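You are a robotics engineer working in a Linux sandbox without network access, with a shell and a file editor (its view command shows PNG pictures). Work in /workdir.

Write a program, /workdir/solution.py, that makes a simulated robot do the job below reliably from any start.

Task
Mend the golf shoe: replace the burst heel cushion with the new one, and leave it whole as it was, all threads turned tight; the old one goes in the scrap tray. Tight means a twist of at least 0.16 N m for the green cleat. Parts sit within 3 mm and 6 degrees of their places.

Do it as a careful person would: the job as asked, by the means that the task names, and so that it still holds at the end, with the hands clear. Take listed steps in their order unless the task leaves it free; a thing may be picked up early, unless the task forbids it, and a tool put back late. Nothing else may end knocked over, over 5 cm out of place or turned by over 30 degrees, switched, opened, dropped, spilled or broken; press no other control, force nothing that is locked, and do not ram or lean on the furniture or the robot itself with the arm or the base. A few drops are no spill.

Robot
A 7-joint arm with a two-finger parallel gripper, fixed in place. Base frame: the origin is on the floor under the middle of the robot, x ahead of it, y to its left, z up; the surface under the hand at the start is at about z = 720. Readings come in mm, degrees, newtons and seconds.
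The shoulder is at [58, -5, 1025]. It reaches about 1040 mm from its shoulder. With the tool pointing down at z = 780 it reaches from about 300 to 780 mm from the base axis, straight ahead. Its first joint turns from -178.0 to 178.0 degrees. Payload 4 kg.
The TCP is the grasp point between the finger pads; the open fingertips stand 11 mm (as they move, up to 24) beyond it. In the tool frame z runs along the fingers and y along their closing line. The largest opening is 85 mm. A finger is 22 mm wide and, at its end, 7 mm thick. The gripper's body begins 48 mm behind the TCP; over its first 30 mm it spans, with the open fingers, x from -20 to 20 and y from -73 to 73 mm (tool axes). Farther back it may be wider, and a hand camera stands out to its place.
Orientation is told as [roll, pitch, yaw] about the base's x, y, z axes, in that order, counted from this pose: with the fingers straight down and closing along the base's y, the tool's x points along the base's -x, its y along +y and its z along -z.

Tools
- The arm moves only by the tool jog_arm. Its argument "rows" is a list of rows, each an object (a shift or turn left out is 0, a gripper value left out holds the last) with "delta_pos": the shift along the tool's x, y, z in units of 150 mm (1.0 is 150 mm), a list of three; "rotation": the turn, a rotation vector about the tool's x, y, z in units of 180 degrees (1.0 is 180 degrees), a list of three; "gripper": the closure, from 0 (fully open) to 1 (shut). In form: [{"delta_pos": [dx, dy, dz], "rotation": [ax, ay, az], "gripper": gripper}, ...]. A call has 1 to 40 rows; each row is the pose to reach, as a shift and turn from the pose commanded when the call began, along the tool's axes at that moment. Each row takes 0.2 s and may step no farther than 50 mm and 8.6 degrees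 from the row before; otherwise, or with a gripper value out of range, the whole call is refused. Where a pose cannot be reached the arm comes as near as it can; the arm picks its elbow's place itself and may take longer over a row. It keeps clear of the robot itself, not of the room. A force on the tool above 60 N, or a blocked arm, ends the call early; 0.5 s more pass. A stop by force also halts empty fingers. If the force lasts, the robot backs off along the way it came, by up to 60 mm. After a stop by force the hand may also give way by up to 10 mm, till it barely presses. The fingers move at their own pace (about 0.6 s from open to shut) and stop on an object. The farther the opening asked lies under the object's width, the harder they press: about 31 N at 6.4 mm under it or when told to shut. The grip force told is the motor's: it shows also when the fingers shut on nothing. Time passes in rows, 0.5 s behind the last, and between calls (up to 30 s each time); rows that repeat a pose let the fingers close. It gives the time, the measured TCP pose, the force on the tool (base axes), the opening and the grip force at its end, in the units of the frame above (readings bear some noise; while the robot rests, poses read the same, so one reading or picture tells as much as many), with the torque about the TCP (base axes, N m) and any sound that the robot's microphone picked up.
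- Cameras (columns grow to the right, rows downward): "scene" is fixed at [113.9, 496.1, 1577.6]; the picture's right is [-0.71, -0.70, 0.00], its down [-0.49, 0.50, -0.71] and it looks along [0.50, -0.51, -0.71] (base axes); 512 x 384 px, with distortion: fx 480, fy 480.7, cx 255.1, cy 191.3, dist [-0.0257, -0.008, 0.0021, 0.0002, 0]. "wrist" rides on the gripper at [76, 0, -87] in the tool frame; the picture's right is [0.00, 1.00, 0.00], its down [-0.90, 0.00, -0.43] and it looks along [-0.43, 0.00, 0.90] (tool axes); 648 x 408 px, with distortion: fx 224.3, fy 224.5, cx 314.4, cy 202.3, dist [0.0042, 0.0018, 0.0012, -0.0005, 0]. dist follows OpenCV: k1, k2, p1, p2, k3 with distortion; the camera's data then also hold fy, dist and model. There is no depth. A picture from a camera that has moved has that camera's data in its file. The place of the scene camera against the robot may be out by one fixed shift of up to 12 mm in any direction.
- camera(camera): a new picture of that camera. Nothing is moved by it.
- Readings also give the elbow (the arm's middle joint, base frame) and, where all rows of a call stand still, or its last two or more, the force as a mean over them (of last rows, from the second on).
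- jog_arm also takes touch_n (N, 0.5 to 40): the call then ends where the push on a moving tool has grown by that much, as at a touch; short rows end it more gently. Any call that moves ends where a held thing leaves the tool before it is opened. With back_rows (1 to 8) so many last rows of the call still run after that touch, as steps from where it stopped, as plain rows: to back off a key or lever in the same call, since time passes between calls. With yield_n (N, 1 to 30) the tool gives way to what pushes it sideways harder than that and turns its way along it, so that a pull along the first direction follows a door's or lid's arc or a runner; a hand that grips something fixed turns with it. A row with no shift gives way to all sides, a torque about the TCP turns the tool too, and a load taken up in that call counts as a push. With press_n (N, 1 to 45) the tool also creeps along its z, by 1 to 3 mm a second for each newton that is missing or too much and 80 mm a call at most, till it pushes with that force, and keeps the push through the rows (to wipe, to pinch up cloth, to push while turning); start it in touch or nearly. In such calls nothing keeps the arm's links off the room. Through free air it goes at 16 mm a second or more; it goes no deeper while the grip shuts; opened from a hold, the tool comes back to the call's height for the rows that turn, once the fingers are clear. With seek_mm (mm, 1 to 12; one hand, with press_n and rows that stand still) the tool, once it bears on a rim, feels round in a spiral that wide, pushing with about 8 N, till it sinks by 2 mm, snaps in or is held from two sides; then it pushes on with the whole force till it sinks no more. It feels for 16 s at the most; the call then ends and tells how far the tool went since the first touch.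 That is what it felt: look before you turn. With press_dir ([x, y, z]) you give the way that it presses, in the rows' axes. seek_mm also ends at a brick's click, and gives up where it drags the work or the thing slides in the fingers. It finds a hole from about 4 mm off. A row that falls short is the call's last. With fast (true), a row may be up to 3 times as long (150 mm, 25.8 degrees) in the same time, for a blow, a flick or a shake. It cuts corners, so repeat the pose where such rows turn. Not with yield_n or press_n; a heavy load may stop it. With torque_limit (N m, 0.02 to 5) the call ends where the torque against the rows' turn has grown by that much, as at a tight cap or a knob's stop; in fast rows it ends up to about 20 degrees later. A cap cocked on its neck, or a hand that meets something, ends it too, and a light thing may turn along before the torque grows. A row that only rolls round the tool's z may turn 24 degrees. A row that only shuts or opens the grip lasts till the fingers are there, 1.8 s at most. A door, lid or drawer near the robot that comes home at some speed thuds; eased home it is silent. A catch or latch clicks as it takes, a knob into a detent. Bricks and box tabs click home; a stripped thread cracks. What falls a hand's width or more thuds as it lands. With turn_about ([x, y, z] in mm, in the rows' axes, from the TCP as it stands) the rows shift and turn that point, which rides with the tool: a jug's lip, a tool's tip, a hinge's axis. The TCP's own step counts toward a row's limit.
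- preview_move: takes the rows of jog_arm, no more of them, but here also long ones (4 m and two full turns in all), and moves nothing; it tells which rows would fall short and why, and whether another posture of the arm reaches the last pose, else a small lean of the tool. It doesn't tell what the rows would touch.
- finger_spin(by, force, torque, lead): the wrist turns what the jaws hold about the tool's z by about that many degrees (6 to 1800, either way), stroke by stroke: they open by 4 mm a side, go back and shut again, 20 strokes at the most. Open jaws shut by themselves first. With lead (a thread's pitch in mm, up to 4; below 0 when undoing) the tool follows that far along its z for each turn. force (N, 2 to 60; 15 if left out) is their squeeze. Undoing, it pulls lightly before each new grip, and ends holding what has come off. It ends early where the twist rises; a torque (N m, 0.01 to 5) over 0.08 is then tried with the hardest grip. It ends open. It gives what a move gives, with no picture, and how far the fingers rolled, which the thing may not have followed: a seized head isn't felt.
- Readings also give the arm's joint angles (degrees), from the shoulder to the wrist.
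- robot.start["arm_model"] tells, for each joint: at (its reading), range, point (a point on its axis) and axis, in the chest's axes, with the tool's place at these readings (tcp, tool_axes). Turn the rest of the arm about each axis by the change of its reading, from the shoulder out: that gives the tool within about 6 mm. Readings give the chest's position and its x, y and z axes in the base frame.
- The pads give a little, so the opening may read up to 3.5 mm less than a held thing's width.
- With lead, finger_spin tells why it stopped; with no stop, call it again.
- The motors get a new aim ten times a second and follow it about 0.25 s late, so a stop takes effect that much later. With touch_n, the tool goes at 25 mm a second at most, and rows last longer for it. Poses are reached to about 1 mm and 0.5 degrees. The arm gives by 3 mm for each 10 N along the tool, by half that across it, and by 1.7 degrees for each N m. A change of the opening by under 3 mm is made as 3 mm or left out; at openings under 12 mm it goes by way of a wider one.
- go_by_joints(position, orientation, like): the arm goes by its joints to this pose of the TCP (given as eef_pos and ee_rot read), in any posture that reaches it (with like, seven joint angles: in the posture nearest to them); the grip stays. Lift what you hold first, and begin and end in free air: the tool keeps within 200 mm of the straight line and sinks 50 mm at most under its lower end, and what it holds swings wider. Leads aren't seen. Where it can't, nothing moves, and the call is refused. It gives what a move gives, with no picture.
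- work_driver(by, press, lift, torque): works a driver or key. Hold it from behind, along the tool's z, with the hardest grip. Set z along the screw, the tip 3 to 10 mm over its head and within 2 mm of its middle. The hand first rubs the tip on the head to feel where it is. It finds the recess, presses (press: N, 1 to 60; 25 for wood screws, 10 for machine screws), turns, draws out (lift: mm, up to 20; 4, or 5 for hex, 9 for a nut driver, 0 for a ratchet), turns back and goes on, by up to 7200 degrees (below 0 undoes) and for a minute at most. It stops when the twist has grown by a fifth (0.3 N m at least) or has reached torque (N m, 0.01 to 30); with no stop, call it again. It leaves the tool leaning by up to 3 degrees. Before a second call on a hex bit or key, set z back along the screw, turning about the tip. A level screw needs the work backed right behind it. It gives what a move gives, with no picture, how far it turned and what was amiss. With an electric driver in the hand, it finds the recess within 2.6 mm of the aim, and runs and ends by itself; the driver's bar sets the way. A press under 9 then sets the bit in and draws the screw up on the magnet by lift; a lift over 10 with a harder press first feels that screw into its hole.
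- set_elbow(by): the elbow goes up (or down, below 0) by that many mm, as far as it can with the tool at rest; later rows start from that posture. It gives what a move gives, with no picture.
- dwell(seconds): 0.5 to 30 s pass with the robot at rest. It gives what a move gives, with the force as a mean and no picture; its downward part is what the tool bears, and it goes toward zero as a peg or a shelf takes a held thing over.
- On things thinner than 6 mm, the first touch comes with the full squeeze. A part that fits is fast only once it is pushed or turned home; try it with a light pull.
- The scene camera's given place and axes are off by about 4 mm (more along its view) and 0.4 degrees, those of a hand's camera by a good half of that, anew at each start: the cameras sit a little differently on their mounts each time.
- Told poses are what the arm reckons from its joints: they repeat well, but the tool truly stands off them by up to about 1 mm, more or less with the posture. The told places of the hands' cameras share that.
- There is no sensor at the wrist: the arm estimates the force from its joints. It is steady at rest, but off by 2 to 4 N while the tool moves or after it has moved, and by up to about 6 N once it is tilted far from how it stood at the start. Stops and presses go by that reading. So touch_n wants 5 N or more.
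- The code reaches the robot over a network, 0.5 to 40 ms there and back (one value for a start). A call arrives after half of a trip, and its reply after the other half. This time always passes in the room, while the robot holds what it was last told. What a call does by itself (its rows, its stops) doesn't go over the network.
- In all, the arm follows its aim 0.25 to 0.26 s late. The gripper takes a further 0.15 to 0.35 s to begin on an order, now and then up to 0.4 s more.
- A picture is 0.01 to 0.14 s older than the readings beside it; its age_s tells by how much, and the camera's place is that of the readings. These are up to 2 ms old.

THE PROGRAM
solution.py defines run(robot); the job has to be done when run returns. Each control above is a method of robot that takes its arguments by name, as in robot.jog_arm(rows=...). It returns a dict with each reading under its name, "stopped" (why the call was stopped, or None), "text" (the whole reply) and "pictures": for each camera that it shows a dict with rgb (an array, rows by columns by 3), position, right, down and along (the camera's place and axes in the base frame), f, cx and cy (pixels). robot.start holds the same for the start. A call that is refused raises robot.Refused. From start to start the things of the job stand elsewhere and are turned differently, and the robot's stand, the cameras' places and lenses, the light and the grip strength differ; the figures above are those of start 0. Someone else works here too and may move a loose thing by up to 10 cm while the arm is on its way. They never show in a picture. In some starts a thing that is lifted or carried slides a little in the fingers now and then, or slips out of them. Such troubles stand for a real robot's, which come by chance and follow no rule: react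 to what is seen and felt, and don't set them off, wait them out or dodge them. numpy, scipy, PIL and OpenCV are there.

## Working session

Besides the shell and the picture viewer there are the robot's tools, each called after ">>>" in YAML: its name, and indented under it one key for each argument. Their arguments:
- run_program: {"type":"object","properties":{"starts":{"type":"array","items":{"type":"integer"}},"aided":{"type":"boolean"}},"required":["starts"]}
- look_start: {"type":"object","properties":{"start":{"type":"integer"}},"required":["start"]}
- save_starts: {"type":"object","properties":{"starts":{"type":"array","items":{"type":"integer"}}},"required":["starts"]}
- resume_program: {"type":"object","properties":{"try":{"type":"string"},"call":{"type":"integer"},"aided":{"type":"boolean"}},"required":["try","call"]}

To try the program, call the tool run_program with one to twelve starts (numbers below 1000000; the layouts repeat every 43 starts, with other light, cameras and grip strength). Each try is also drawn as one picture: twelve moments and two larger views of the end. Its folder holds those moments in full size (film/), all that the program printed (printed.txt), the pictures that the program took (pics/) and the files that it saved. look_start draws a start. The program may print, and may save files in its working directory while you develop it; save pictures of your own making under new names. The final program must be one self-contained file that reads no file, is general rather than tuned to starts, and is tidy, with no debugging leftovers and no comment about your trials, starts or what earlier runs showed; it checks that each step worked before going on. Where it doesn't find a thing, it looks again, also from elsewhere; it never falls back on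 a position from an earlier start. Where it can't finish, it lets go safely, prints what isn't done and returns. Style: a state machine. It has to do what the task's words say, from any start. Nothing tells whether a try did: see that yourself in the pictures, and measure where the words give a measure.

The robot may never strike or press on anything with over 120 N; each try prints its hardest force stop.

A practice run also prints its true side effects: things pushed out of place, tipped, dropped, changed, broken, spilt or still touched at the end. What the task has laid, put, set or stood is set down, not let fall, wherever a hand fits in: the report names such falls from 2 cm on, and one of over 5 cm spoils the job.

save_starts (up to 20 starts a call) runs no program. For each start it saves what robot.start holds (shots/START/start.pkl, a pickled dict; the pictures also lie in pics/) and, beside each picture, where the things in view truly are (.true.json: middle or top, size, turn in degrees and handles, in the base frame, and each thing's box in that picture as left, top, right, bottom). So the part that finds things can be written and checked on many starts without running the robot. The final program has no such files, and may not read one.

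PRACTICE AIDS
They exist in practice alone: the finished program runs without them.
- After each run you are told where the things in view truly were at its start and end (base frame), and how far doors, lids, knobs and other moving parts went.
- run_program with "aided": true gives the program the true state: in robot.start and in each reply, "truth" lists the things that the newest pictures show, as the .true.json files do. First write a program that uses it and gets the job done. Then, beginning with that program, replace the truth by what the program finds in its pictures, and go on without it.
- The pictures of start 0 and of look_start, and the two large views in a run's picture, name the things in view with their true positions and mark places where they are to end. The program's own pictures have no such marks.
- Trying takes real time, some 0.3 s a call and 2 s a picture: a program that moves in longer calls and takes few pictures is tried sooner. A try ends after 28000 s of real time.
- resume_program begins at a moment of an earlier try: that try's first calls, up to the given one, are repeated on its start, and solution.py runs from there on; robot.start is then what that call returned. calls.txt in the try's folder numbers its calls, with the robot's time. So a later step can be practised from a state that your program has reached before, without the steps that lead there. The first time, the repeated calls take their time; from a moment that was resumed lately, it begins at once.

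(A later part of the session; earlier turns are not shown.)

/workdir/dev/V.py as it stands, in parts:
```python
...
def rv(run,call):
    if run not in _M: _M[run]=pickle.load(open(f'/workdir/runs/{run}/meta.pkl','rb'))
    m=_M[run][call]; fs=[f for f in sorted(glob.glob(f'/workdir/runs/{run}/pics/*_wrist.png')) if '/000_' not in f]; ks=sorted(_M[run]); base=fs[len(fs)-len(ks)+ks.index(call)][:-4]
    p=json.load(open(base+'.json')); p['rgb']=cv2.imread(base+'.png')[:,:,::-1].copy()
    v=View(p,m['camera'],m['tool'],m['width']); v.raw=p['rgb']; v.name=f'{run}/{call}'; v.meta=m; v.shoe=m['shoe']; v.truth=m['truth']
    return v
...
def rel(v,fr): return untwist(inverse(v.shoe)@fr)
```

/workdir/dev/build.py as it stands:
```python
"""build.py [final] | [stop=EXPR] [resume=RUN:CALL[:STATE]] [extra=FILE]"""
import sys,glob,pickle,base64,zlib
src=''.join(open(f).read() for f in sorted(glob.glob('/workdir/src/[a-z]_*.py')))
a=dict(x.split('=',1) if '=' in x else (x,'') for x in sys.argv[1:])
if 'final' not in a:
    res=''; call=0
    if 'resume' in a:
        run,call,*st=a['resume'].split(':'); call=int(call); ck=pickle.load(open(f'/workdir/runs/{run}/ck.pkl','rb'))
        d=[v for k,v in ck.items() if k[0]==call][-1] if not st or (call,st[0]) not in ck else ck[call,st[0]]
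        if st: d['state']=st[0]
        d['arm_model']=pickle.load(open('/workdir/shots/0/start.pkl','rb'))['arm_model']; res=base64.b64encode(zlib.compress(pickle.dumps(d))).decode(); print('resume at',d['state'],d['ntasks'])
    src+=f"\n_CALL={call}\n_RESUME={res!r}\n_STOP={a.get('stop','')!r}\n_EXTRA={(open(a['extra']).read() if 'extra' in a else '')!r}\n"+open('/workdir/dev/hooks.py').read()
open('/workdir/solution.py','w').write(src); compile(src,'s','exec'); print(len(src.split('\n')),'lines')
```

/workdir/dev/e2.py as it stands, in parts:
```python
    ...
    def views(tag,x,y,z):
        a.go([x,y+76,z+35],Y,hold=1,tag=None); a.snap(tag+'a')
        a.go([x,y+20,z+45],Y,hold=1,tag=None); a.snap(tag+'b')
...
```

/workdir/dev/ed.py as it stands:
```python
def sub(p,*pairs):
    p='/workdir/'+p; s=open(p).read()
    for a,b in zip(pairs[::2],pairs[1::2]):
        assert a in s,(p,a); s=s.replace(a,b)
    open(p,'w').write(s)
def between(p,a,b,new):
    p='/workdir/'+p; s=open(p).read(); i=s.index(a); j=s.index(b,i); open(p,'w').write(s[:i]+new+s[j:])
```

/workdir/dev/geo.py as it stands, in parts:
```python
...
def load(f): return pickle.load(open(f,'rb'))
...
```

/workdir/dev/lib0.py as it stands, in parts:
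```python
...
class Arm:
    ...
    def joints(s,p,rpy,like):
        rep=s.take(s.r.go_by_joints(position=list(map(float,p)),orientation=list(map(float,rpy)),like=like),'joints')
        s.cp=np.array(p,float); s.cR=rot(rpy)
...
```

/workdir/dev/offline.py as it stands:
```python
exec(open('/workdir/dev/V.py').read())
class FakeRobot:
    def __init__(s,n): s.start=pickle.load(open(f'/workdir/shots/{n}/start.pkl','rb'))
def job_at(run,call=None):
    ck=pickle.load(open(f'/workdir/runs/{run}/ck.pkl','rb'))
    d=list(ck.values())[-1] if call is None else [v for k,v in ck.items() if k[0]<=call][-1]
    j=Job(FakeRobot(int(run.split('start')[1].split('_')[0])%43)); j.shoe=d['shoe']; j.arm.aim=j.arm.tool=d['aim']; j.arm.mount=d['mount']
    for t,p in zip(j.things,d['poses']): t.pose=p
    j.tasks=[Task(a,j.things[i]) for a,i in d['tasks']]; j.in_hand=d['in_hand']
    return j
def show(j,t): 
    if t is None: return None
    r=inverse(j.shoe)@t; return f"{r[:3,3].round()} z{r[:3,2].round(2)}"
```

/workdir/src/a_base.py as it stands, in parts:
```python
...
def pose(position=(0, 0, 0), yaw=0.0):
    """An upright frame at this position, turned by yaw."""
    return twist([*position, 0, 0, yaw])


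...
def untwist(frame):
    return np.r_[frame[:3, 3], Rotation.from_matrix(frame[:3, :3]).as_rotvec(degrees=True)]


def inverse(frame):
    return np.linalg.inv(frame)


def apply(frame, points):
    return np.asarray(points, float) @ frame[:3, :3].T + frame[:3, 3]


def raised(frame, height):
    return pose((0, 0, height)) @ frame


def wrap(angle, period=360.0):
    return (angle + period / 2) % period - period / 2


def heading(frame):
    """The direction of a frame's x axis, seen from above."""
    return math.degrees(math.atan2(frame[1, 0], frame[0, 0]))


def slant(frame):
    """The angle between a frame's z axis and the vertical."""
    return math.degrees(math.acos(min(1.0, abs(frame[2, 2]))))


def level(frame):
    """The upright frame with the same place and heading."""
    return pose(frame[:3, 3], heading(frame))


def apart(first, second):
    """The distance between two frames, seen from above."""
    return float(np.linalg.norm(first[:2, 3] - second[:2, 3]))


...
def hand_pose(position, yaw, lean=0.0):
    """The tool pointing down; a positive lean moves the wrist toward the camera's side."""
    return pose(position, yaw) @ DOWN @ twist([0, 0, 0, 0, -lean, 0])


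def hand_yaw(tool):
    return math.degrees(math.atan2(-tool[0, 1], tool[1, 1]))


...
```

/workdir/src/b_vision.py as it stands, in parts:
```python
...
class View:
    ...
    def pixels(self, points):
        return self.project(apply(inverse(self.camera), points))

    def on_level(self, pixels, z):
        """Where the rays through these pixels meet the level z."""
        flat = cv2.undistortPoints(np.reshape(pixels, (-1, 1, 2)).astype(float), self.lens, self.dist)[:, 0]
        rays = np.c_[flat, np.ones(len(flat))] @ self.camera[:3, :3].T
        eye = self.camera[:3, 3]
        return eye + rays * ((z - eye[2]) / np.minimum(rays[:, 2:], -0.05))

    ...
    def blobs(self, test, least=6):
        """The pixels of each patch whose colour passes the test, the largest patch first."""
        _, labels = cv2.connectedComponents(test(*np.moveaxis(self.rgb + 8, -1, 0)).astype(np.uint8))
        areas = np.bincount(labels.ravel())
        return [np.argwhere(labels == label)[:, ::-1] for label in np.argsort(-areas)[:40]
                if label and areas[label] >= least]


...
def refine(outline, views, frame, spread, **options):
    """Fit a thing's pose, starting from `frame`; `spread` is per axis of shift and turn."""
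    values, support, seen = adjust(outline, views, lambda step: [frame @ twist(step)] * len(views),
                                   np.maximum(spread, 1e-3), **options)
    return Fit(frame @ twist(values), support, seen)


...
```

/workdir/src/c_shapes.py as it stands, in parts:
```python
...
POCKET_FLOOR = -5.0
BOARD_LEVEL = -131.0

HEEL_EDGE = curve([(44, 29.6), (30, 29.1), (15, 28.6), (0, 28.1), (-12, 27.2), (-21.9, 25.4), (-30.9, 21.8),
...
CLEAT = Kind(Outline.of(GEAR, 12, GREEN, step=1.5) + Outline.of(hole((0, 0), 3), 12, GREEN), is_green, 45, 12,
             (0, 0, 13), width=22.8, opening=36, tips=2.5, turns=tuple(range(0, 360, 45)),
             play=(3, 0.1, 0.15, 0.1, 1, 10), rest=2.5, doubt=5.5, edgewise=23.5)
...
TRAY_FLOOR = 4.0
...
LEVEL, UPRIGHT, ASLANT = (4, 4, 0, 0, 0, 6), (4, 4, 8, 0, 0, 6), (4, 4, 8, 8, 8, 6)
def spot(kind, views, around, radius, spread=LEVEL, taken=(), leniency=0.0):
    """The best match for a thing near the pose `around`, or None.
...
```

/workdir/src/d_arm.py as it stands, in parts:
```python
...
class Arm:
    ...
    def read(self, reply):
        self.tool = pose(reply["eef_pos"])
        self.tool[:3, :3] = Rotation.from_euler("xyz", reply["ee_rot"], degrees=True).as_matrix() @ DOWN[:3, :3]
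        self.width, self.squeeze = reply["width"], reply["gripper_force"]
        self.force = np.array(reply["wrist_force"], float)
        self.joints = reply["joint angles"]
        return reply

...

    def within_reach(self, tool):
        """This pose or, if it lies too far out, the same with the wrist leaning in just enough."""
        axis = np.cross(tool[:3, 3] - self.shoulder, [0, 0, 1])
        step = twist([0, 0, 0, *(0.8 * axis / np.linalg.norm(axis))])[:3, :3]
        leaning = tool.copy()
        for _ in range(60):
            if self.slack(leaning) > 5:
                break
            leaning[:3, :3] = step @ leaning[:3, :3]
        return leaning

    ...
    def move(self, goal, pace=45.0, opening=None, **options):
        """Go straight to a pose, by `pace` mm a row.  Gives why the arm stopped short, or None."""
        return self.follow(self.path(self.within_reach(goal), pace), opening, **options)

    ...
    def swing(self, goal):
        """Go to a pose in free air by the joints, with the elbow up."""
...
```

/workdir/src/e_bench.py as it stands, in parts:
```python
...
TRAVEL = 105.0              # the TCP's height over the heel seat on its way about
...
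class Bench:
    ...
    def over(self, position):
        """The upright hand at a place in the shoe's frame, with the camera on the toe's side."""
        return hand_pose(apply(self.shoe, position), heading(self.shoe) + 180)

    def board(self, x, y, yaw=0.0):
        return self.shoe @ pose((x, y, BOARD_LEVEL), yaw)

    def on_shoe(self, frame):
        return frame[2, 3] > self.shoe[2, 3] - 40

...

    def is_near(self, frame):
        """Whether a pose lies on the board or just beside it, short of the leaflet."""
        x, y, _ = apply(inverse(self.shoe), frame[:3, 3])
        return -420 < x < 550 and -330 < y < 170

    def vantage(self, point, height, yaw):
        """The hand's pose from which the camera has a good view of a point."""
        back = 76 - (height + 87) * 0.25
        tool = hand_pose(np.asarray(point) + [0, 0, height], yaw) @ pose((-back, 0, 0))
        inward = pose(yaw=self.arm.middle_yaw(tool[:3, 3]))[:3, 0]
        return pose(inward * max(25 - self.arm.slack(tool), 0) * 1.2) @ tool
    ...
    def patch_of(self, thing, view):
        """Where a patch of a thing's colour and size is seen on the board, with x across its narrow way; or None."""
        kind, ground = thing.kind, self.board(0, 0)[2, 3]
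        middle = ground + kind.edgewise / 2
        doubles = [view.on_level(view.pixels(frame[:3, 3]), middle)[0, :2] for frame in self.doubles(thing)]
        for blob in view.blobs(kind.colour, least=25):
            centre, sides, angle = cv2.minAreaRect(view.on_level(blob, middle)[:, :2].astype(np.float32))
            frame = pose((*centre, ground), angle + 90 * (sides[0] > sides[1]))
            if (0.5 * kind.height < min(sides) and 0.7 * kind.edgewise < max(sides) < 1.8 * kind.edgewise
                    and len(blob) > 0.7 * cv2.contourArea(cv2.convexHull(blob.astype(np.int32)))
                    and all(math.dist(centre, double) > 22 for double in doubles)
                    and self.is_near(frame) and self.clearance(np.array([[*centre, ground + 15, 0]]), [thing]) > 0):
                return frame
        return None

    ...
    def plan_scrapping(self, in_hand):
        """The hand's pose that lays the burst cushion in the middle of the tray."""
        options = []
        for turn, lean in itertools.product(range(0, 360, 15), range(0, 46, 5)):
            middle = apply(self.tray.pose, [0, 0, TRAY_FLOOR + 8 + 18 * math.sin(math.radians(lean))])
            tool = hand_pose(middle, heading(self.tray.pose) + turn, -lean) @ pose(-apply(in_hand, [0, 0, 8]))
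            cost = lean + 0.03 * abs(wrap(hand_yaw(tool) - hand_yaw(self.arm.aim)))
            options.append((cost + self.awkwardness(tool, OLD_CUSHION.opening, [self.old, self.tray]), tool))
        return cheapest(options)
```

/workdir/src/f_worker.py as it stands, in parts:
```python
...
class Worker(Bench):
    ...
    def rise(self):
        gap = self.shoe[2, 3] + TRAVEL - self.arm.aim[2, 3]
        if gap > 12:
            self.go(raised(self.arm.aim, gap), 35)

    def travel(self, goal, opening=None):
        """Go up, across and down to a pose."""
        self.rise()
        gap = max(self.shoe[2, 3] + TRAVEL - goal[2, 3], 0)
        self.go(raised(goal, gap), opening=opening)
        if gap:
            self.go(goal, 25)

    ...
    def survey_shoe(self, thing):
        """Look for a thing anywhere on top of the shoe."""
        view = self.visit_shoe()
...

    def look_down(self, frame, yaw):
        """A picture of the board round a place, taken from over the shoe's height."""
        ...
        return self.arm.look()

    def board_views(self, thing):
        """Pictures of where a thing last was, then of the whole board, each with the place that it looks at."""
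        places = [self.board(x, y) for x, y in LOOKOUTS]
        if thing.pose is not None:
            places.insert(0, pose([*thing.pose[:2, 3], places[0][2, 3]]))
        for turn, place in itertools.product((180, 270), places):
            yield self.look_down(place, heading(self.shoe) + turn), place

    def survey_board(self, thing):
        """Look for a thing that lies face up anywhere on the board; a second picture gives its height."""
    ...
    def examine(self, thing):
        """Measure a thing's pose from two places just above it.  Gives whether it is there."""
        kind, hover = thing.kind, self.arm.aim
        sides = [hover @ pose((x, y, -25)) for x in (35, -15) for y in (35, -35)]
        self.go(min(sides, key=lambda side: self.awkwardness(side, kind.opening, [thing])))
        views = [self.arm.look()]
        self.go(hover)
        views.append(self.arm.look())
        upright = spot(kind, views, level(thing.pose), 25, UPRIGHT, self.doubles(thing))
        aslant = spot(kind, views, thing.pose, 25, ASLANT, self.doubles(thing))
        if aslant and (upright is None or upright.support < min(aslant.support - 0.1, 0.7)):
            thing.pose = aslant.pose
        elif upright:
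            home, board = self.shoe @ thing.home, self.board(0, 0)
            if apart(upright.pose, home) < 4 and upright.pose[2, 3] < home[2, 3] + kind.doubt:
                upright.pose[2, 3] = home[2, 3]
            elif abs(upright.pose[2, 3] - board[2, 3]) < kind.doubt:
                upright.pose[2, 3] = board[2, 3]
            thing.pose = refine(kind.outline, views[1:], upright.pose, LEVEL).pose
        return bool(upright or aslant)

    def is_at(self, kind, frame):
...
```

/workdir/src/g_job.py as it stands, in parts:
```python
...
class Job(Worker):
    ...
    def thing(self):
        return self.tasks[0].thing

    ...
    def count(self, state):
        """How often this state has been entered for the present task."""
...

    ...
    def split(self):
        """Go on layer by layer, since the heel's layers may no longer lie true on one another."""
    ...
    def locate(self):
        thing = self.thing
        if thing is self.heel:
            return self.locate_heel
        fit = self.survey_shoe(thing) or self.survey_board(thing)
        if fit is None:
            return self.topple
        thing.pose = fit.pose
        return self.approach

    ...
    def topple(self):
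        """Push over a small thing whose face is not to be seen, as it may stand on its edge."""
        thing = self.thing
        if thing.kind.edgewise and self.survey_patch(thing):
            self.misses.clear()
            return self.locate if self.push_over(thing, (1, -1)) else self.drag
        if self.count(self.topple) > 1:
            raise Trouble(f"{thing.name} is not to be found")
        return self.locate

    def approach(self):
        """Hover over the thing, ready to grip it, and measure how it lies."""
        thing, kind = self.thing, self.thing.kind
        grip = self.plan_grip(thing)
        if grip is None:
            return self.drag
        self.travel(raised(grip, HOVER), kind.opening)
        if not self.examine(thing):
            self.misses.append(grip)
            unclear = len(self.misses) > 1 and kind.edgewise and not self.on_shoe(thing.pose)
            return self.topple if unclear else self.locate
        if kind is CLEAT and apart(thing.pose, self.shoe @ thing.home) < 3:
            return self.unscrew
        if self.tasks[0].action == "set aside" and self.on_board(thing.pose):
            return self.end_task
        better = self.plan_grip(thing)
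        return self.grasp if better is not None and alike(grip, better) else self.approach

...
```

```bash
cd /workdir && awk '/STAGED DROP/{c++} c==1' runs/022_start10/log.txt | grep -E "== (topple|approach)|T green cleat \[ *-?[0-9.]+ +-?[0-9.]+ +-1|touch_n" | cut -c1-170 | head -50
```

```text
        T green cleat [-282.3 -221.3 -129.3] 60.0 90
== topple the rear heel cleat (call 68, real 420)
        T green cleat [-283.4 -220.7 -129.3] 60.0 90
75 211s jog 7 {'touch_n': 6.0} [431.7 185.3 760.9] [ -0.1  -0.1 146.7] F [-0.8 -0.5  0.7] w 0.0 32.2 q37 -2 -62 
76 213s jog 7 {'touch_n': 10} [406.9 202.1 778.3] [  0.3   0.2 146.7] F [ 0.5 -0.3  0.1] w 0.0 33.1 q37 -1 -66 
        T green cleat [-283.4 -220.7 -129.3] 60.0 90
== topple the rear heel cleat (call 113, real 525)
        T green cleat [-283.6 -220.7 -129.3] 60.0 90
118 284s jog 7 {'touch_n': 6.0} [434.6 186.6 761.1] [ -0.1  -0.2 152.3] F [-0.4 -0.2  0.9] w 0.0 31.6 q37 -2 -56 
119 286s jog 7 {'touch_n': 10} [407.9 200.6 777.8] [ -0.1  -0.1 152.3] F [ 0.  -0.4  0.3] w 0.0 31.1 q37 -1 -59 
        T green cleat [-283.6 -220.7 -129.3] 60.0 90
== topple the rear heel cleat (call 158, real 635)
        T green cleat [-283.6 -220.9 -129.3] 60.0 90
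163 361s jog 7 {'touch_n': 6.0} [433.9 187.3 760.9] [  0.   -0.1 153.1] F [-0.4  0.3  0.7] w 0.0 33.4 q37 0 -53 
164 363s jog 7 {'touch_n': 10} [407.1 200.3 777.6] [ -0.1  -0.1 153.1] F [ 0.4 -0.1 -0.7] w 0.0 32.5 q37 0 -56 
        T green cleat [-283.6 -220.9 -129.3] 60.0 90
== topple the rear heel cleat (call 201, real 741)
        T green cleat [-283.5 -220.9 -129.3] 60.0 90
206 434s jog 7 {'touch_n': 6.0} [432.9 187.5 760.9] [ -0.1  -0.2 152.9] F [0.5 0.5 0. ] w 0.0 32.8 q37 1 -52 
207 437s jog 7 {'touch_n': 10} [406.9 201.5 776.8] [ -0.1  -0.2 152.9] F [1.1 0.1 0.5] w 0.0 32.7 q37 2 -55 
        T green cleat [-282.5 -219.9 -129.3] 60.0 90
== topple the rear heel cleat (call 244, real 845)
        T green cleat [-282.4 -219.8 -129.3] 60.0 90
249 509s jog 7 {'touch_n': 6.0} [434.7 185.7 761. ] [ -0.2   0.  152.6] F [-0.2  0.   0.6] w 0.0 32.7 q37 1 -52 
250 511s jog 7 {'touch_n': 10} [407.9 200.3 777.7] [ -0.2   0.1 152.6] F [ 1.3 -0.2  0.5] w 0.0 32.9 q37 2 -55 
        T green cleat [-282.4 -219.8 -129.3] 60.0 90
== topple the rear heel cleat (call 287, real 950)
        T green cleat [-282.4 -219.9 -129.3] 60.0 90
292 581s jog 7 {'touch_n': 6.0} [433.8 187.3 761. ] [  0.    0.  152.6] F [ 0.3 -0.9  0.5] w 0.0 32.6 q37 3 -50 
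293 583s jog 7 {'touch_n': 10} [407.2 201.2 777.5] [  0.    0.1 153. ] F [0.2 0.2 0.1] w 0.0 32.4 q37 4 -53 
        T green cleat [-289.3 -230.9 -134.3] 24.0 180
== approach the rear heel cleat (call 302, real 982)
310 603s jog 5 {'touch_n': 6.0} [402.7 207.6 742.9] [  0.2   0.1 107.6] F [ 0.2 -0.1  2.1] w 35.9 0.0 q37 10 -89 
313 606s jog 9 {'touch_n': 15} [402.5 207.  785.1] [  0.2   0.1 107.6] F [ 0.1  0.2 -0.8] w 23.5 40.6 q37 12 -90 
318 614s jog 6 {'touch_n': 6.0} [503.6 -31.4 764.6] [ 0.1 -0.1 89.8] F [0.2 0.3 0.3] w 23.5 40.4 q37 19 -65 
319 616s jog 8 {'touch_n': 6.0} [503.8 -31.2 754.6] [ 0.1 -0.1 89.8] F [0.5 0.  1.8] w 23.5 40.8 q37 18 -65 stopped in row 7: TOUCH
327 626s jog 5 {'touch_n': 6.0} [ 633.  -116.6  911.7] [ 0.2  0.3 89.5] F [ 0.2 -0.3  1. ] w 35.9 0.0 q37 26 -67 
331 726s jog 9 {'touch_n': 15} [ 632.2 -115.9  963.2] [  0.1  -0.7 -10.9] F [ 0.7 -0.4 -1.3] w 22.7 40.9 q37 -38 164 
```

```bash
cd /workdir && cat > dev/w2.py <<'E'
exec(open('/workdir/dev/offline.py').read())
import re
for d in sorted(glob.glob('/workdir/runs/02[12]_start*')):
    run=d.split('/')[-1]; L=open(d+'/log.txt').read().split('\n')
    idx=[i for i,l in enumerate(L) if l.startswith('== approach the burst')]
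    if not idx: continue
    pics=[int(l.split()[0]) for l in L[idx[0]:idx[0]+12] if l.endswith(' picture')][:2]
    vs=[rv(run,c) for c in pics]; home=vs[0].shoe@pose((0,0,POCKET_FLOOR))
    s=refine(OLD_CUSHION.outline,vs,home,LEVEL)
    u=[l.strip()[12:] for l in L[idx[0]:idx[0]+12] if 'n2 U' in l]
    print(run,rel(vs[0],s.pose)[[0,1,5]],round(s.support,2),'|',u[0], len(idx))
E
python3 dev/w2.py
```

```text
021_start49 [ 0.33 -0.3   0.12] 0.89 | U [ 0.39 -0.29 -4.89 -0.   -0.    0.08] sup 0.89 seen 0.86 1
021_start54 [ 0.5   0.14 -0.03] 0.88 | U [ -0.05   0.13  -6.08  -0.     0.   179.57] sup 0.92 seen 0.85 1
021_start58 [ 0.23  0.16 -0.25] 0.91 | U [ 0.06  0.15 -5.3  -0.   -0.   -0.32] sup 0.91 seen 0.85 1
021_start61 [ 0.2  -0.46  0.12] 0.84 | U [ -0.72  -0.56  -6.78  -0.     0.   179.72] sup 0.90 seen 0.86 1
021_start62 [-0.88 -0.47 -0.04] 0.89 | U [-1.01 -0.45 -5.26 -0.    0.   -0.12] sup 0.89 seen 0.85 1
021_start64 [ 0.27 -0.08  0.38] 0.89 | U [-0.09 -0.05 -5.7  -0.   -0.    0.36] sup 0.91 seen 0.85 1
021_start66 [-0.05 -0.21  0.03] 0.92 | U [-0.21 -0.2  -5.32  0.   -0.    0.08] sup 0.93 seen 0.85 1
021_start68 [ 0.11 -0.34 -0.1 ] 0.9 | U [-0.21 -0.34 -5.58 -0.   -0.   -0.19] sup 0.91 seen 0.86 1
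021_start69 [0.4  0.04 0.33] 0.92 | U [ 0.76 -0.01 -4.28 -0.   -0.    0.24] sup 0.93 seen 0.85 1
021_start70 [ 0.26 -0.39 -0.32] 0.93 | U [  0.19  -0.4   -5.08  -0.     0.   179.53] sup 0.92 seen 0.85 1
021_start72 [ 0.31  0.26 -0.02] 0.89 | U [-0.1   0.25 -5.81 -0.   -0.   -0.09] sup 0.91 seen 0.85 1
021_start74 [ 0.58  0.01 -0.15] 0.92 | U [ 0.34  0.03 -5.45 -0.   -0.   -0.17] sup 0.92 seen 0.85 1
022_start10 [ 0.47 -0.15  0.18] 0.73 | U [ -4.78   0.04 -11.64   0.    -0.   -89.69] sup 0.74 seen 0.85 8
022_start12 [ 0.08  0.05 -0.06] 0.87 | U [ -0.47   0.03  -6.11  -0.     0.   179.77] sup 0.92 seen 0.85 1
022_start14 [ 0.32 -0.36 -0.25] 0.9 | U [  0.15  -0.37  -5.29  -0.     0.   179.6 ] sup 0.89 seen 0.85 1
022_start16 [ 0.06 -0.3   0.03] 0.89 | U [-0.03 -0.3  -5.2  -0.   -0.    0.03] sup 0.89 seen 0.85 2
022_start20 [0.32 0.14 0.11] 0.88 | U [ 0.15  0.15 -5.37 -0.   -0.    0.2 ] sup 0.89 seen 0.85 14
022_start26 [ 0.28 -0.51  0.26] 0.89 | U [ 0.2  -0.5  -5.15 -0.   -0.    0.27] sup 0.89 seen 0.85 1
022_start28 [ 0.2  -0.26  0.28] 0.87 | U [  -0.02   -0.26   -5.47    0.     -0.   -179.66] sup 0.87 seen 0.84 1
022_start3 [-0.28 -0.11 -0.4 ] 0.82 | U [-1.   -0.08 -6.4  -0.   -0.   -0.29] sup 0.85 seen 0.84 1
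022_start31 [0.21 0.3  0.3 ] 0.75 | U [ 0.11  0.31 -5.21 -0.   -0.    0.36] sup 0.75 seen 0.86 1
022_start5 [ 0.09 -0.4   0.15] 0.9 | U [ 0.22 -0.4  -4.74 -0.   -0.    0.16] sup 0.89 seen 0.85 1
022_start7 [-0.19  0.09 -0.01] 0.75 | U [  -0.28    0.04   -5.28    0.     -0.   -179.9 ] sup 0.83 seen 0.85 1
```

```bash
cd /workdir && awk '/STAGED DROP/{c++} c==1' runs/022_start28/log.txt | grep -E "== (drag)|T orange|press_n|n2 U" | cut -c1-210 | uniq | sed -n 1,60p | sed 's/  */ /g' | awk '/== drag/{d++} d>=1' | head -44
```

```text
== drag the heel wedge (call 155, real 913)
 T orange heel wedge [ 55.9 -79.1 -112.5] -97.0 20
160 408s jog 16 {'press_n': 7, 'press_dir': [-0.7682835235935234, 0.0011172016157977235, 0.640108724542378]} [502.4 190.3 759.4] [ -0.3 49.8 172.2] F [ 0.8 0.8 -1.3] w 0.0 26.3 q37 67 -110 
 T orange heel wedge [ 57.9 -79.1 -112.5] -100.0 18
== drag the heel wedge (call 170, real 955)
 T orange heel wedge [ 58. -79.1 -112.5] -100.0 18
174 436s jog 16 {'press_n': 7, 'press_dir': [-0.7637960286346422, -0.0022530677911206526, 0.6454537553748354]} [504.9 191.4 759.4] [ 0. 50. 170.] F [ 0.2 1.5 -1.3] w 0.0 26.0 q37 63 -106 
 T orange heel wedge [ 60. -80.1 -111.5] -104.0 17
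== drag the heel wedge (call 184, real 994)
 T orange heel wedge [ 60. -80. -111.5] -104.0 17
188 463s jog 16 {'press_n': 7, 'press_dir': [-0.6427876096865393, 0.0013369990961143163, 0.7660432763668656]} [509.1 191.2 761. ] [ 0.1 39.8 166.2] F [ 1.1 1.7 -0.7] w 0.0 25.9 q37 48 -82 
 T orange heel wedge [ 60. -80. -111.5] -106.0 17
== drag the heel wedge (call 197, real 1033)
 T orange heel wedge [ 59.8 -80.1 -111.5] -106.0 17
201 490s jog 16 {'press_n': 7, 'press_dir': [-0.6454576877239506, -0.00133307487453653, 0.7637948653070601]} [510.4 192.4 760.8] [ 0. 40.3 164.2] F [ 0.5 0.5 -0.7] w 0.0 24.2 q37 47 -76 
 T orange heel wedge [ 60.8 -81.1 -112.5] -108.0 16
== drag the heel wedge (call 210, real 1070)
 T orange heel wedge [ 61.2 -80.8 -112.5] -108.0 16
214 516s jog 16 {'press_n': 7, 'press_dir': [-0.6441236297613865, -0.0013350390187056027, 0.7649202358768102]} [511.6 192.6 760. ] [ 0.1 40.1 162. ] F [-0.5 0.9 -0.5] w 0.0 23.7 q37 46 -70 
 T orange heel wedge [ 61.2 -81.8 -112.5] -109.0 15
== drag the heel wedge (call 223, real 1107)
 T orange heel wedge [ 61. -82.1 -112.5] -109.0 15
227 542s jog 16 {'press_n': 7, 'press_dir': [-0.6441236297613866, -0.004005100789087709, 0.7649109155651304]} [510. 194.5 757.5] [ 0.3 40.1 160.8] F [ 0.3 0.1 -1.1] w 0.0 22.8 q37 46 -66 
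 T orange heel wedge [ 61. -83.1 -112.5] -109.0 15
== drag the heel wedge (call 236, real 1141)
 T orange heel wedge [ 61.1 -83. -112.5] -109.0 15
240 567s jog 16 {'press_n': 7, 'press_dir': [-0.6427876096865394, -0.002673994119497508, 0.7660397761140827]} [510.1 194.5 760.6] [ 0.2 40.1 160.2] F [ 0.6 0.2 -0.8] w 0.0 23.8 q37 46 -62 
 T orange heel wedge [ 63.1 -84. -112.5] -113.0 14
== drag the heel wedge (call 249, real 1175)
 T orange heel wedge [ 63.1 -83.9 -112.5] -113.0 14
253 592s jog 16 {'press_n': 7, 'press_dir': [-0.6454576877239505, -0.00266614568829579, 0.7637913753278573]} [491.8 151. 758.8] [ 0.3 40.2 156.1] F [ 0.6 1.4 -0.2] w 0.0 25.5 q37 45 -61 
 T orange heel wedge [ 63.1 -83.9 -112.5] -112.0 14
== drag the heel wedge (call 262, real 1212)
 T orange heel wedge [ 63.3 -84. -112.5] -112.0 14
266 617s jog 16 {'press_n': 7, 'press_dir': [-0.6427876096865394, 0.002673994119497536, 0.7660397761140826]} [511.3 194.3 759.4] [ -0.2 40. 157.8] F [ 0.9 -0.1 1. ] w 0.0 22.7 q37 46 -56 
 T orange heel wedge [ 64.3 -86. -112.5] -116.0 14
 spot r25 n2 U None
 spot r25 n2 U [-278.56 -129.55 -130.4 -0. -0. 0.22] sup 0.97 seen 0.91
 spot r25 n2 U [ -0.02 -0.26 -5.47 0. -0. -179.66] sup 0.87 seen 0.84
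 T orange heel wedge [-279.6 -128.9 -122.6] -90.0 0
 spot r25 n2 U [ 225.49 20.29 -129.38 0. -0. -179.11] sup 0.82 seen 1.00
 spot r25 n2 U [-171.09 -144.69 -131.19 0. -0. -179.64] sup 0.88 seen 0.86
 spot r25 n2 U [-279.17 -129.77 -130.58 -0. -0. 0.19] sup 0.96 seen 0.91
 spot r25 n2 U [ 200.49 -129.43 -129.91 -0. -0. -0.27] sup 0.89 seen 0.88
```

```bash
cd /workdir && cat > /tmp/e.py <<'E'
exec(open('/workdir/dev/ed.py').read())
sub('src/c_shapes.py',"BOARD_LEVEL = -131.0\n","BOARD_LEVEL, TABLE_LEVEL = -131.0, -141.0\n")
sub('src/d_arm.py','''    def within_reach(self, tool):''','''    def is_contorted(self):
        """Whether the wrist has flipped over or the upper arm is wound far round."""
        return self.joints[5] < 0 or abs(self.joints[2]) > 90

    def within_reach(self, tool):''')
sub('src/e_bench.py','''    def is_near(self, frame):
        """Whether a pose lies on the board or just beside it, short of the leaflet."""
        x, y, _ = apply(inverse(self.shoe), frame[:3, 3])
        return -420 < x < 550 and -330 < y < 170
''','''    def is_near(self, frame):
        """Whether a pose lies on the board or on the table round it, short of the leaflet."""
        x, y, _ = apply(inverse(self.shoe), frame[:3, 3])
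        return -420 < x < 550 and -450 < y < 170

    def ground(self, point):
        """The height of the board at a point or, beside the board, of the table."""
        x, y, _ = apply(inverse(self.shoe), point)
        return self.shoe[2, 3] + (BOARD_LEVEL if -355 < x < 485 and -185 < y < 115 else TABLE_LEVEL)
''')
sub('src/e_bench.py','''        """Where a patch of a thing's colour and size is seen on the board, with x across its narrow way; or None."""
        kind, ground = thing.kind, self.board(0, 0)[2, 3]
        middle = ground + kind.edgewise / 2
        doubles = [view.on_level(view.pixels(frame[:3, 3]), middle)[0, :2] for frame in self.doubles(thing)]
        for blob in view.blobs(kind.colour, least=25):
''','''        """Where a patch of a thing's colour and size is seen on the ground, with x across its narrow way; or None."""
        kind = thing.kind
        for blob in view.blobs(kind.colour, least=25):
            ground = self.ground(view.on_level(blob, self.board(0, 0)[2, 3]).mean(axis=0))
            middle = ground + kind.edgewise / 2
            doubles = [view.on_level(view.pixels(frame[:3, 3]), middle)[0, :2] for frame in self.doubles(thing)]
''')
sub('src/e_bench.py','''        for turn, lean in itertools.product(range(0, 360, 15), range(0, 46, 5)):
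            middle = apply(self.tray.pose, [0, 0, TRAY_FLOOR + 8 + 18 * math.sin(math.radians(lean))])
            tool = hand_pose(middle, heading(self.tray.pose) + turn, -lean) @ pose(-apply(in_hand, [0, 0, 8]))
            cost = lean + 0.03 * abs(wrap(hand_yaw(tool) - hand_yaw(self.arm.aim)))
''','''        for turn, lean in itertools.product(range(0, 360, 15), range(-45, 46, 5)):
            hand = hand_pose([0, 0, 0], heading(self.tray.pose) + turn, lean)
            tilt = slant(hand @ in_hand)
            middle = apply(self.tray.pose, [0, 0, TRAY_FLOOR + 8 + 18 * math.sin(math.radians(tilt))])
            tool = pose(middle) @ hand @ pose(-apply(in_hand, [0, 0, 8]))
            cost = tilt + 0.2 * max(lean, 0) + 0.03 * abs(wrap(hand_yaw(tool) - hand_yaw(self.arm.aim)))
''')
sub('src/f_worker.py','''    def travel(self, goal, opening=None):
        """Go up, across and down to a pose."""
        self.rise()
''','''    def unwind(self):
        """Bring the arm back to its usual posture, high over the board."""
        self.arm.move(raised(self.arm.aim, TRAVEL))
        with contextlib.suppress(self.arm.robot.Refused):
            self.arm.swing(self.arm.within_reach(self.over((60, -130, 2 * TRAVEL))))

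    def travel(self, goal, opening=None):
        """Go up, across and down to a pose."""
        self.rise()
        if self.arm.is_contorted():
            self.unwind()
''')
sub('src/f_worker.py','''            yield self.look_down(place, heading(self.shoe) + turn), place
''','''            with contextlib.suppress(Blocked):
                yield self.look_down(place, heading(self.shoe) + turn), place
''')
between('src/f_worker.py','''        upright = spot(kind, views, level(thing.pose), 25, UPRIGHT''','''        return bool(upright or aslant)
''','''        return self.fit_seated(thing, views) or self.fit_loose(thing, views)

    def fit_seated(self, thing, views):
        """Whether a thing that is taken to be in its place is seen there; if so, its pose is brought up to date."""
        home = self.shoe @ thing.home
        if thing.kind is CLEAT or np.abs(untwist(inverse(home) @ thing.pose)).max() > 3:
            return False
        fit = refine(thing.kind.outline, views, home, LEVEL)
        if fit.support < 0.65 or apart(fit.pose, home) > 3:
            return False
        thing.pose = refine(thing.kind.outline, views[1:], fit.pose, LEVEL).pose
        return True

    def fit_loose(self, thing, views):
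        """The same for a thing that may lie anyhow near its last pose; after misses a poorer match will do."""
        kind, doubles, leniency = thing.kind, self.doubles(thing), 0.07 * min(len(self.misses), 3)
        upright = spot(kind, views, level(thing.pose), 25, UPRIGHT, doubles, leniency)
        aslant = spot(kind, views, thing.pose, 25, ASLANT, doubles, leniency)
        if aslant and (upright is None or upright.support < min(aslant.support - 0.1, 0.7)):
            thing.pose = aslant.pose
        elif upright:
            home, ground = self.shoe @ thing.home, self.ground(upright.pose[:3, 3])
            if apart(upright.pose, home) < 4 and upright.pose[2, 3] < home[2, 3] + kind.doubt:
                upright.pose[2, 3] = home[2, 3]
            elif abs(upright.pose[2, 3] - ground) < kind.doubt:
                upright.pose[2, 3] = ground
            thing.pose = refine(kind.outline, views[1:], upright.pose, LEVEL).pose
        return bool(upright or aslant)
''')
sub('src/g_job.py','''        fit = self.survey_shoe(thing) or self.survey_board(thing)
''','''        surveys = self.survey_shoe, self.survey_board
        first, second = surveys if self.count(self.locate) % 2 else surveys[::-1]
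        fit = first(thing) or second(thing)
''')
sub('src/g_job.py',"if self.count(self.topple) > 1:","if self.count(self.topple) > 2:")
sub('src/g_job.py','''            unclear = len(self.misses) > 1 and kind.edgewise and not self.on_shoe(thing.pose)
            return self.topple if unclear else self.locate
''','''            return self.topple if kind.edgewise and len(self.misses) % 2 == 0 else self.locate
''')
E
cat dev/ed.py; python3 /tmp/e.py; sed -n '/def examine/,/def is_at/p' src/f_worker.py
```

```text
def sub(p,*pairs):
    p='/workdir/'+p; s=open(p).read()
    for a,b in zip(pairs[::2],pairs[1::2]):
        assert a in s,(p,a); s=s.replace(a,b)
    open(p,'w').write(s)
def between(p,a,b,new):
    p='/workdir/'+p; s=open(p).read(); i=s.index(a); j=s.index(b,i); open(p,'w').write(s[:i]+new+s[j:])
    def examine(self, thing):
        """Measure a thing's pose from two places just above it.  Gives whether it is there."""
        kind, hover = thing.kind, self.arm.aim
        sides = [hover @ pose((x, y, -25)) for x in (35, -15) for y in (35, -35)]
        self.go(min(sides, key=lambda side: self.awkwardness(side, kind.opening, [thing])))
        views = [self.arm.look()]
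        self.go(hover)
        views.append(self.arm.look())
        return self.fit_seated(thing, views) or self.fit_loose(thing, views)

    def fit_seated(self, thing, views):
        """Whether a thing that is taken to be in its place is seen there; if so, its pose is brought up to date."""
        home = self.shoe @ thing.home
        if thing.kind is CLEAT or np.abs(untwist(inverse(home) @ thing.pose)).max() > 3:
            return False
        fit = refine(thing.kind.outline, views, home, LEVEL)
        if fit.support < 0.65 or apart(fit.pose, home) > 3:
            return False
        thing.pose = refine(thing.kind.outline, views[1:], fit.pose, LEVEL).pose
        return True

    def fit_loose(self, thing, views):
        """The same for a thing that may lie anyhow near its last pose; after misses a poorer match will do."""
        kind, doubles, leniency = thing.kind, self.doubles(thing), 0.07 * min(len(self.misses), 3)
        upright = spot(kind, views, level(thing.pose), 25, UPRIGHT, doubles, leniency)
        aslant = spot(kind, views, thing.pose, 25, ASLANT, doubles, leniency)
        if aslant and (upright is None or upright.support < min(aslant.support - 0.1, 0.7)):
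            thing.pose = aslant.pose
        elif upright:
            home, ground = self.shoe @ thing.home, self.ground(upright.pose[:3, 3])
            if apart(upright.pose, home) < 4 and upright.pose[2, 3] < home[2, 3] + kind.doubt:
                upright.pose[2, 3] = home[2, 3]
            elif abs(upright.pose[2, 3] - ground) < kind.doubt:
                upright.pose[2, 3] = ground
            thing.pose = refine(kind.outline, views[1:], upright.pose, LEVEL).pose
        return bool(upright or aslant)
        return bool(upright or aslant)

    def is_at(self, kind, frame):
```

```bash
cd /workdir && python3 - <<'E'
exec(open('/workdir/dev/ed.py').read())
sub('src/f_worker.py','''        return bool(upright or aslant)
        return bool(upright or aslant)
''','''        return bool(upright or aslant)
''')
E
cat > dev/w3.py <<'E'
exec(open('/workdir/dev/offline.py').read())
import time
j=job_at('022_start16',170); j.tray.pose=j.board(-235,24)
t=time.time(); tool=j.plan_scrapping(j.in_hand); print(time.time()-t, show(j,tool), slant(tool@j.in_hand), slant(j.in_hand))
for run in ('021_start49','022_start26','021_start74'):
    ck=pickle.load(open(f'/workdir/runs/{run}/ck.pkl','rb')); c=[k[0] for k in ck if k[1]=='scrap'][0]
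    j=job_at(run,c); j.tray.pose=j.board(-235,24); tool=j.plan_scrapping(j.in_hand); print(run,show(j,tool),slant(tool@j.in_hand),hand_yaw(tool),hand_yaw(j.arm.aim))
E
python3 dev/w3.py
python3 dev/mkdrop.py "26:unscrew/rear/y-100,fit/front/y-20" "31:scrap/burst/x-90,fit/rear/y-30" "5:set/three/y-40,fit/new/y-60" "28:fit/three/y-50" "12:fit/three/y-100,fit/front/y-70" "1:set/three/y-85" "16:unscrew/front/y-25,scrap/burst/x-60" "20:scrap/burst/x-120,fit/new/y-20,fit/front/y-45" "3:unscrew/rear/y-35,unscrew/front/y-48,fit/front/y-38" "7:fit/new/z40,fit/rear/z80" "10:unscrew/rear/y-30,scrap/burst/x-20" "14:scrap/burst/z60,fit/new/y-45,fit/rear/y-10" && python3 dev/build.py extra=dev/drop.py
```

```text
0.38124680519104004 [-241.   24.  -97.] z[ 0.34 -0.   -0.94] 0.10000034659478918 20.10000034660312
021_start49 [-235.   24.  -96.] z[ 0. -0. -1.] 0.10000049383434725 89.79191259858605 89.99313583972739
022_start26 [-236.   20.  -93.] z[ 0.04  0.17 -0.98] 9.900000233365487 120.0212540047259 45.37699203997517
021_start74 [-235.   24.  -96.] z[ 0. -0. -1.] 0.3000003980072737 89.98406511156844 90.01599396681108
12
1653 lines
```

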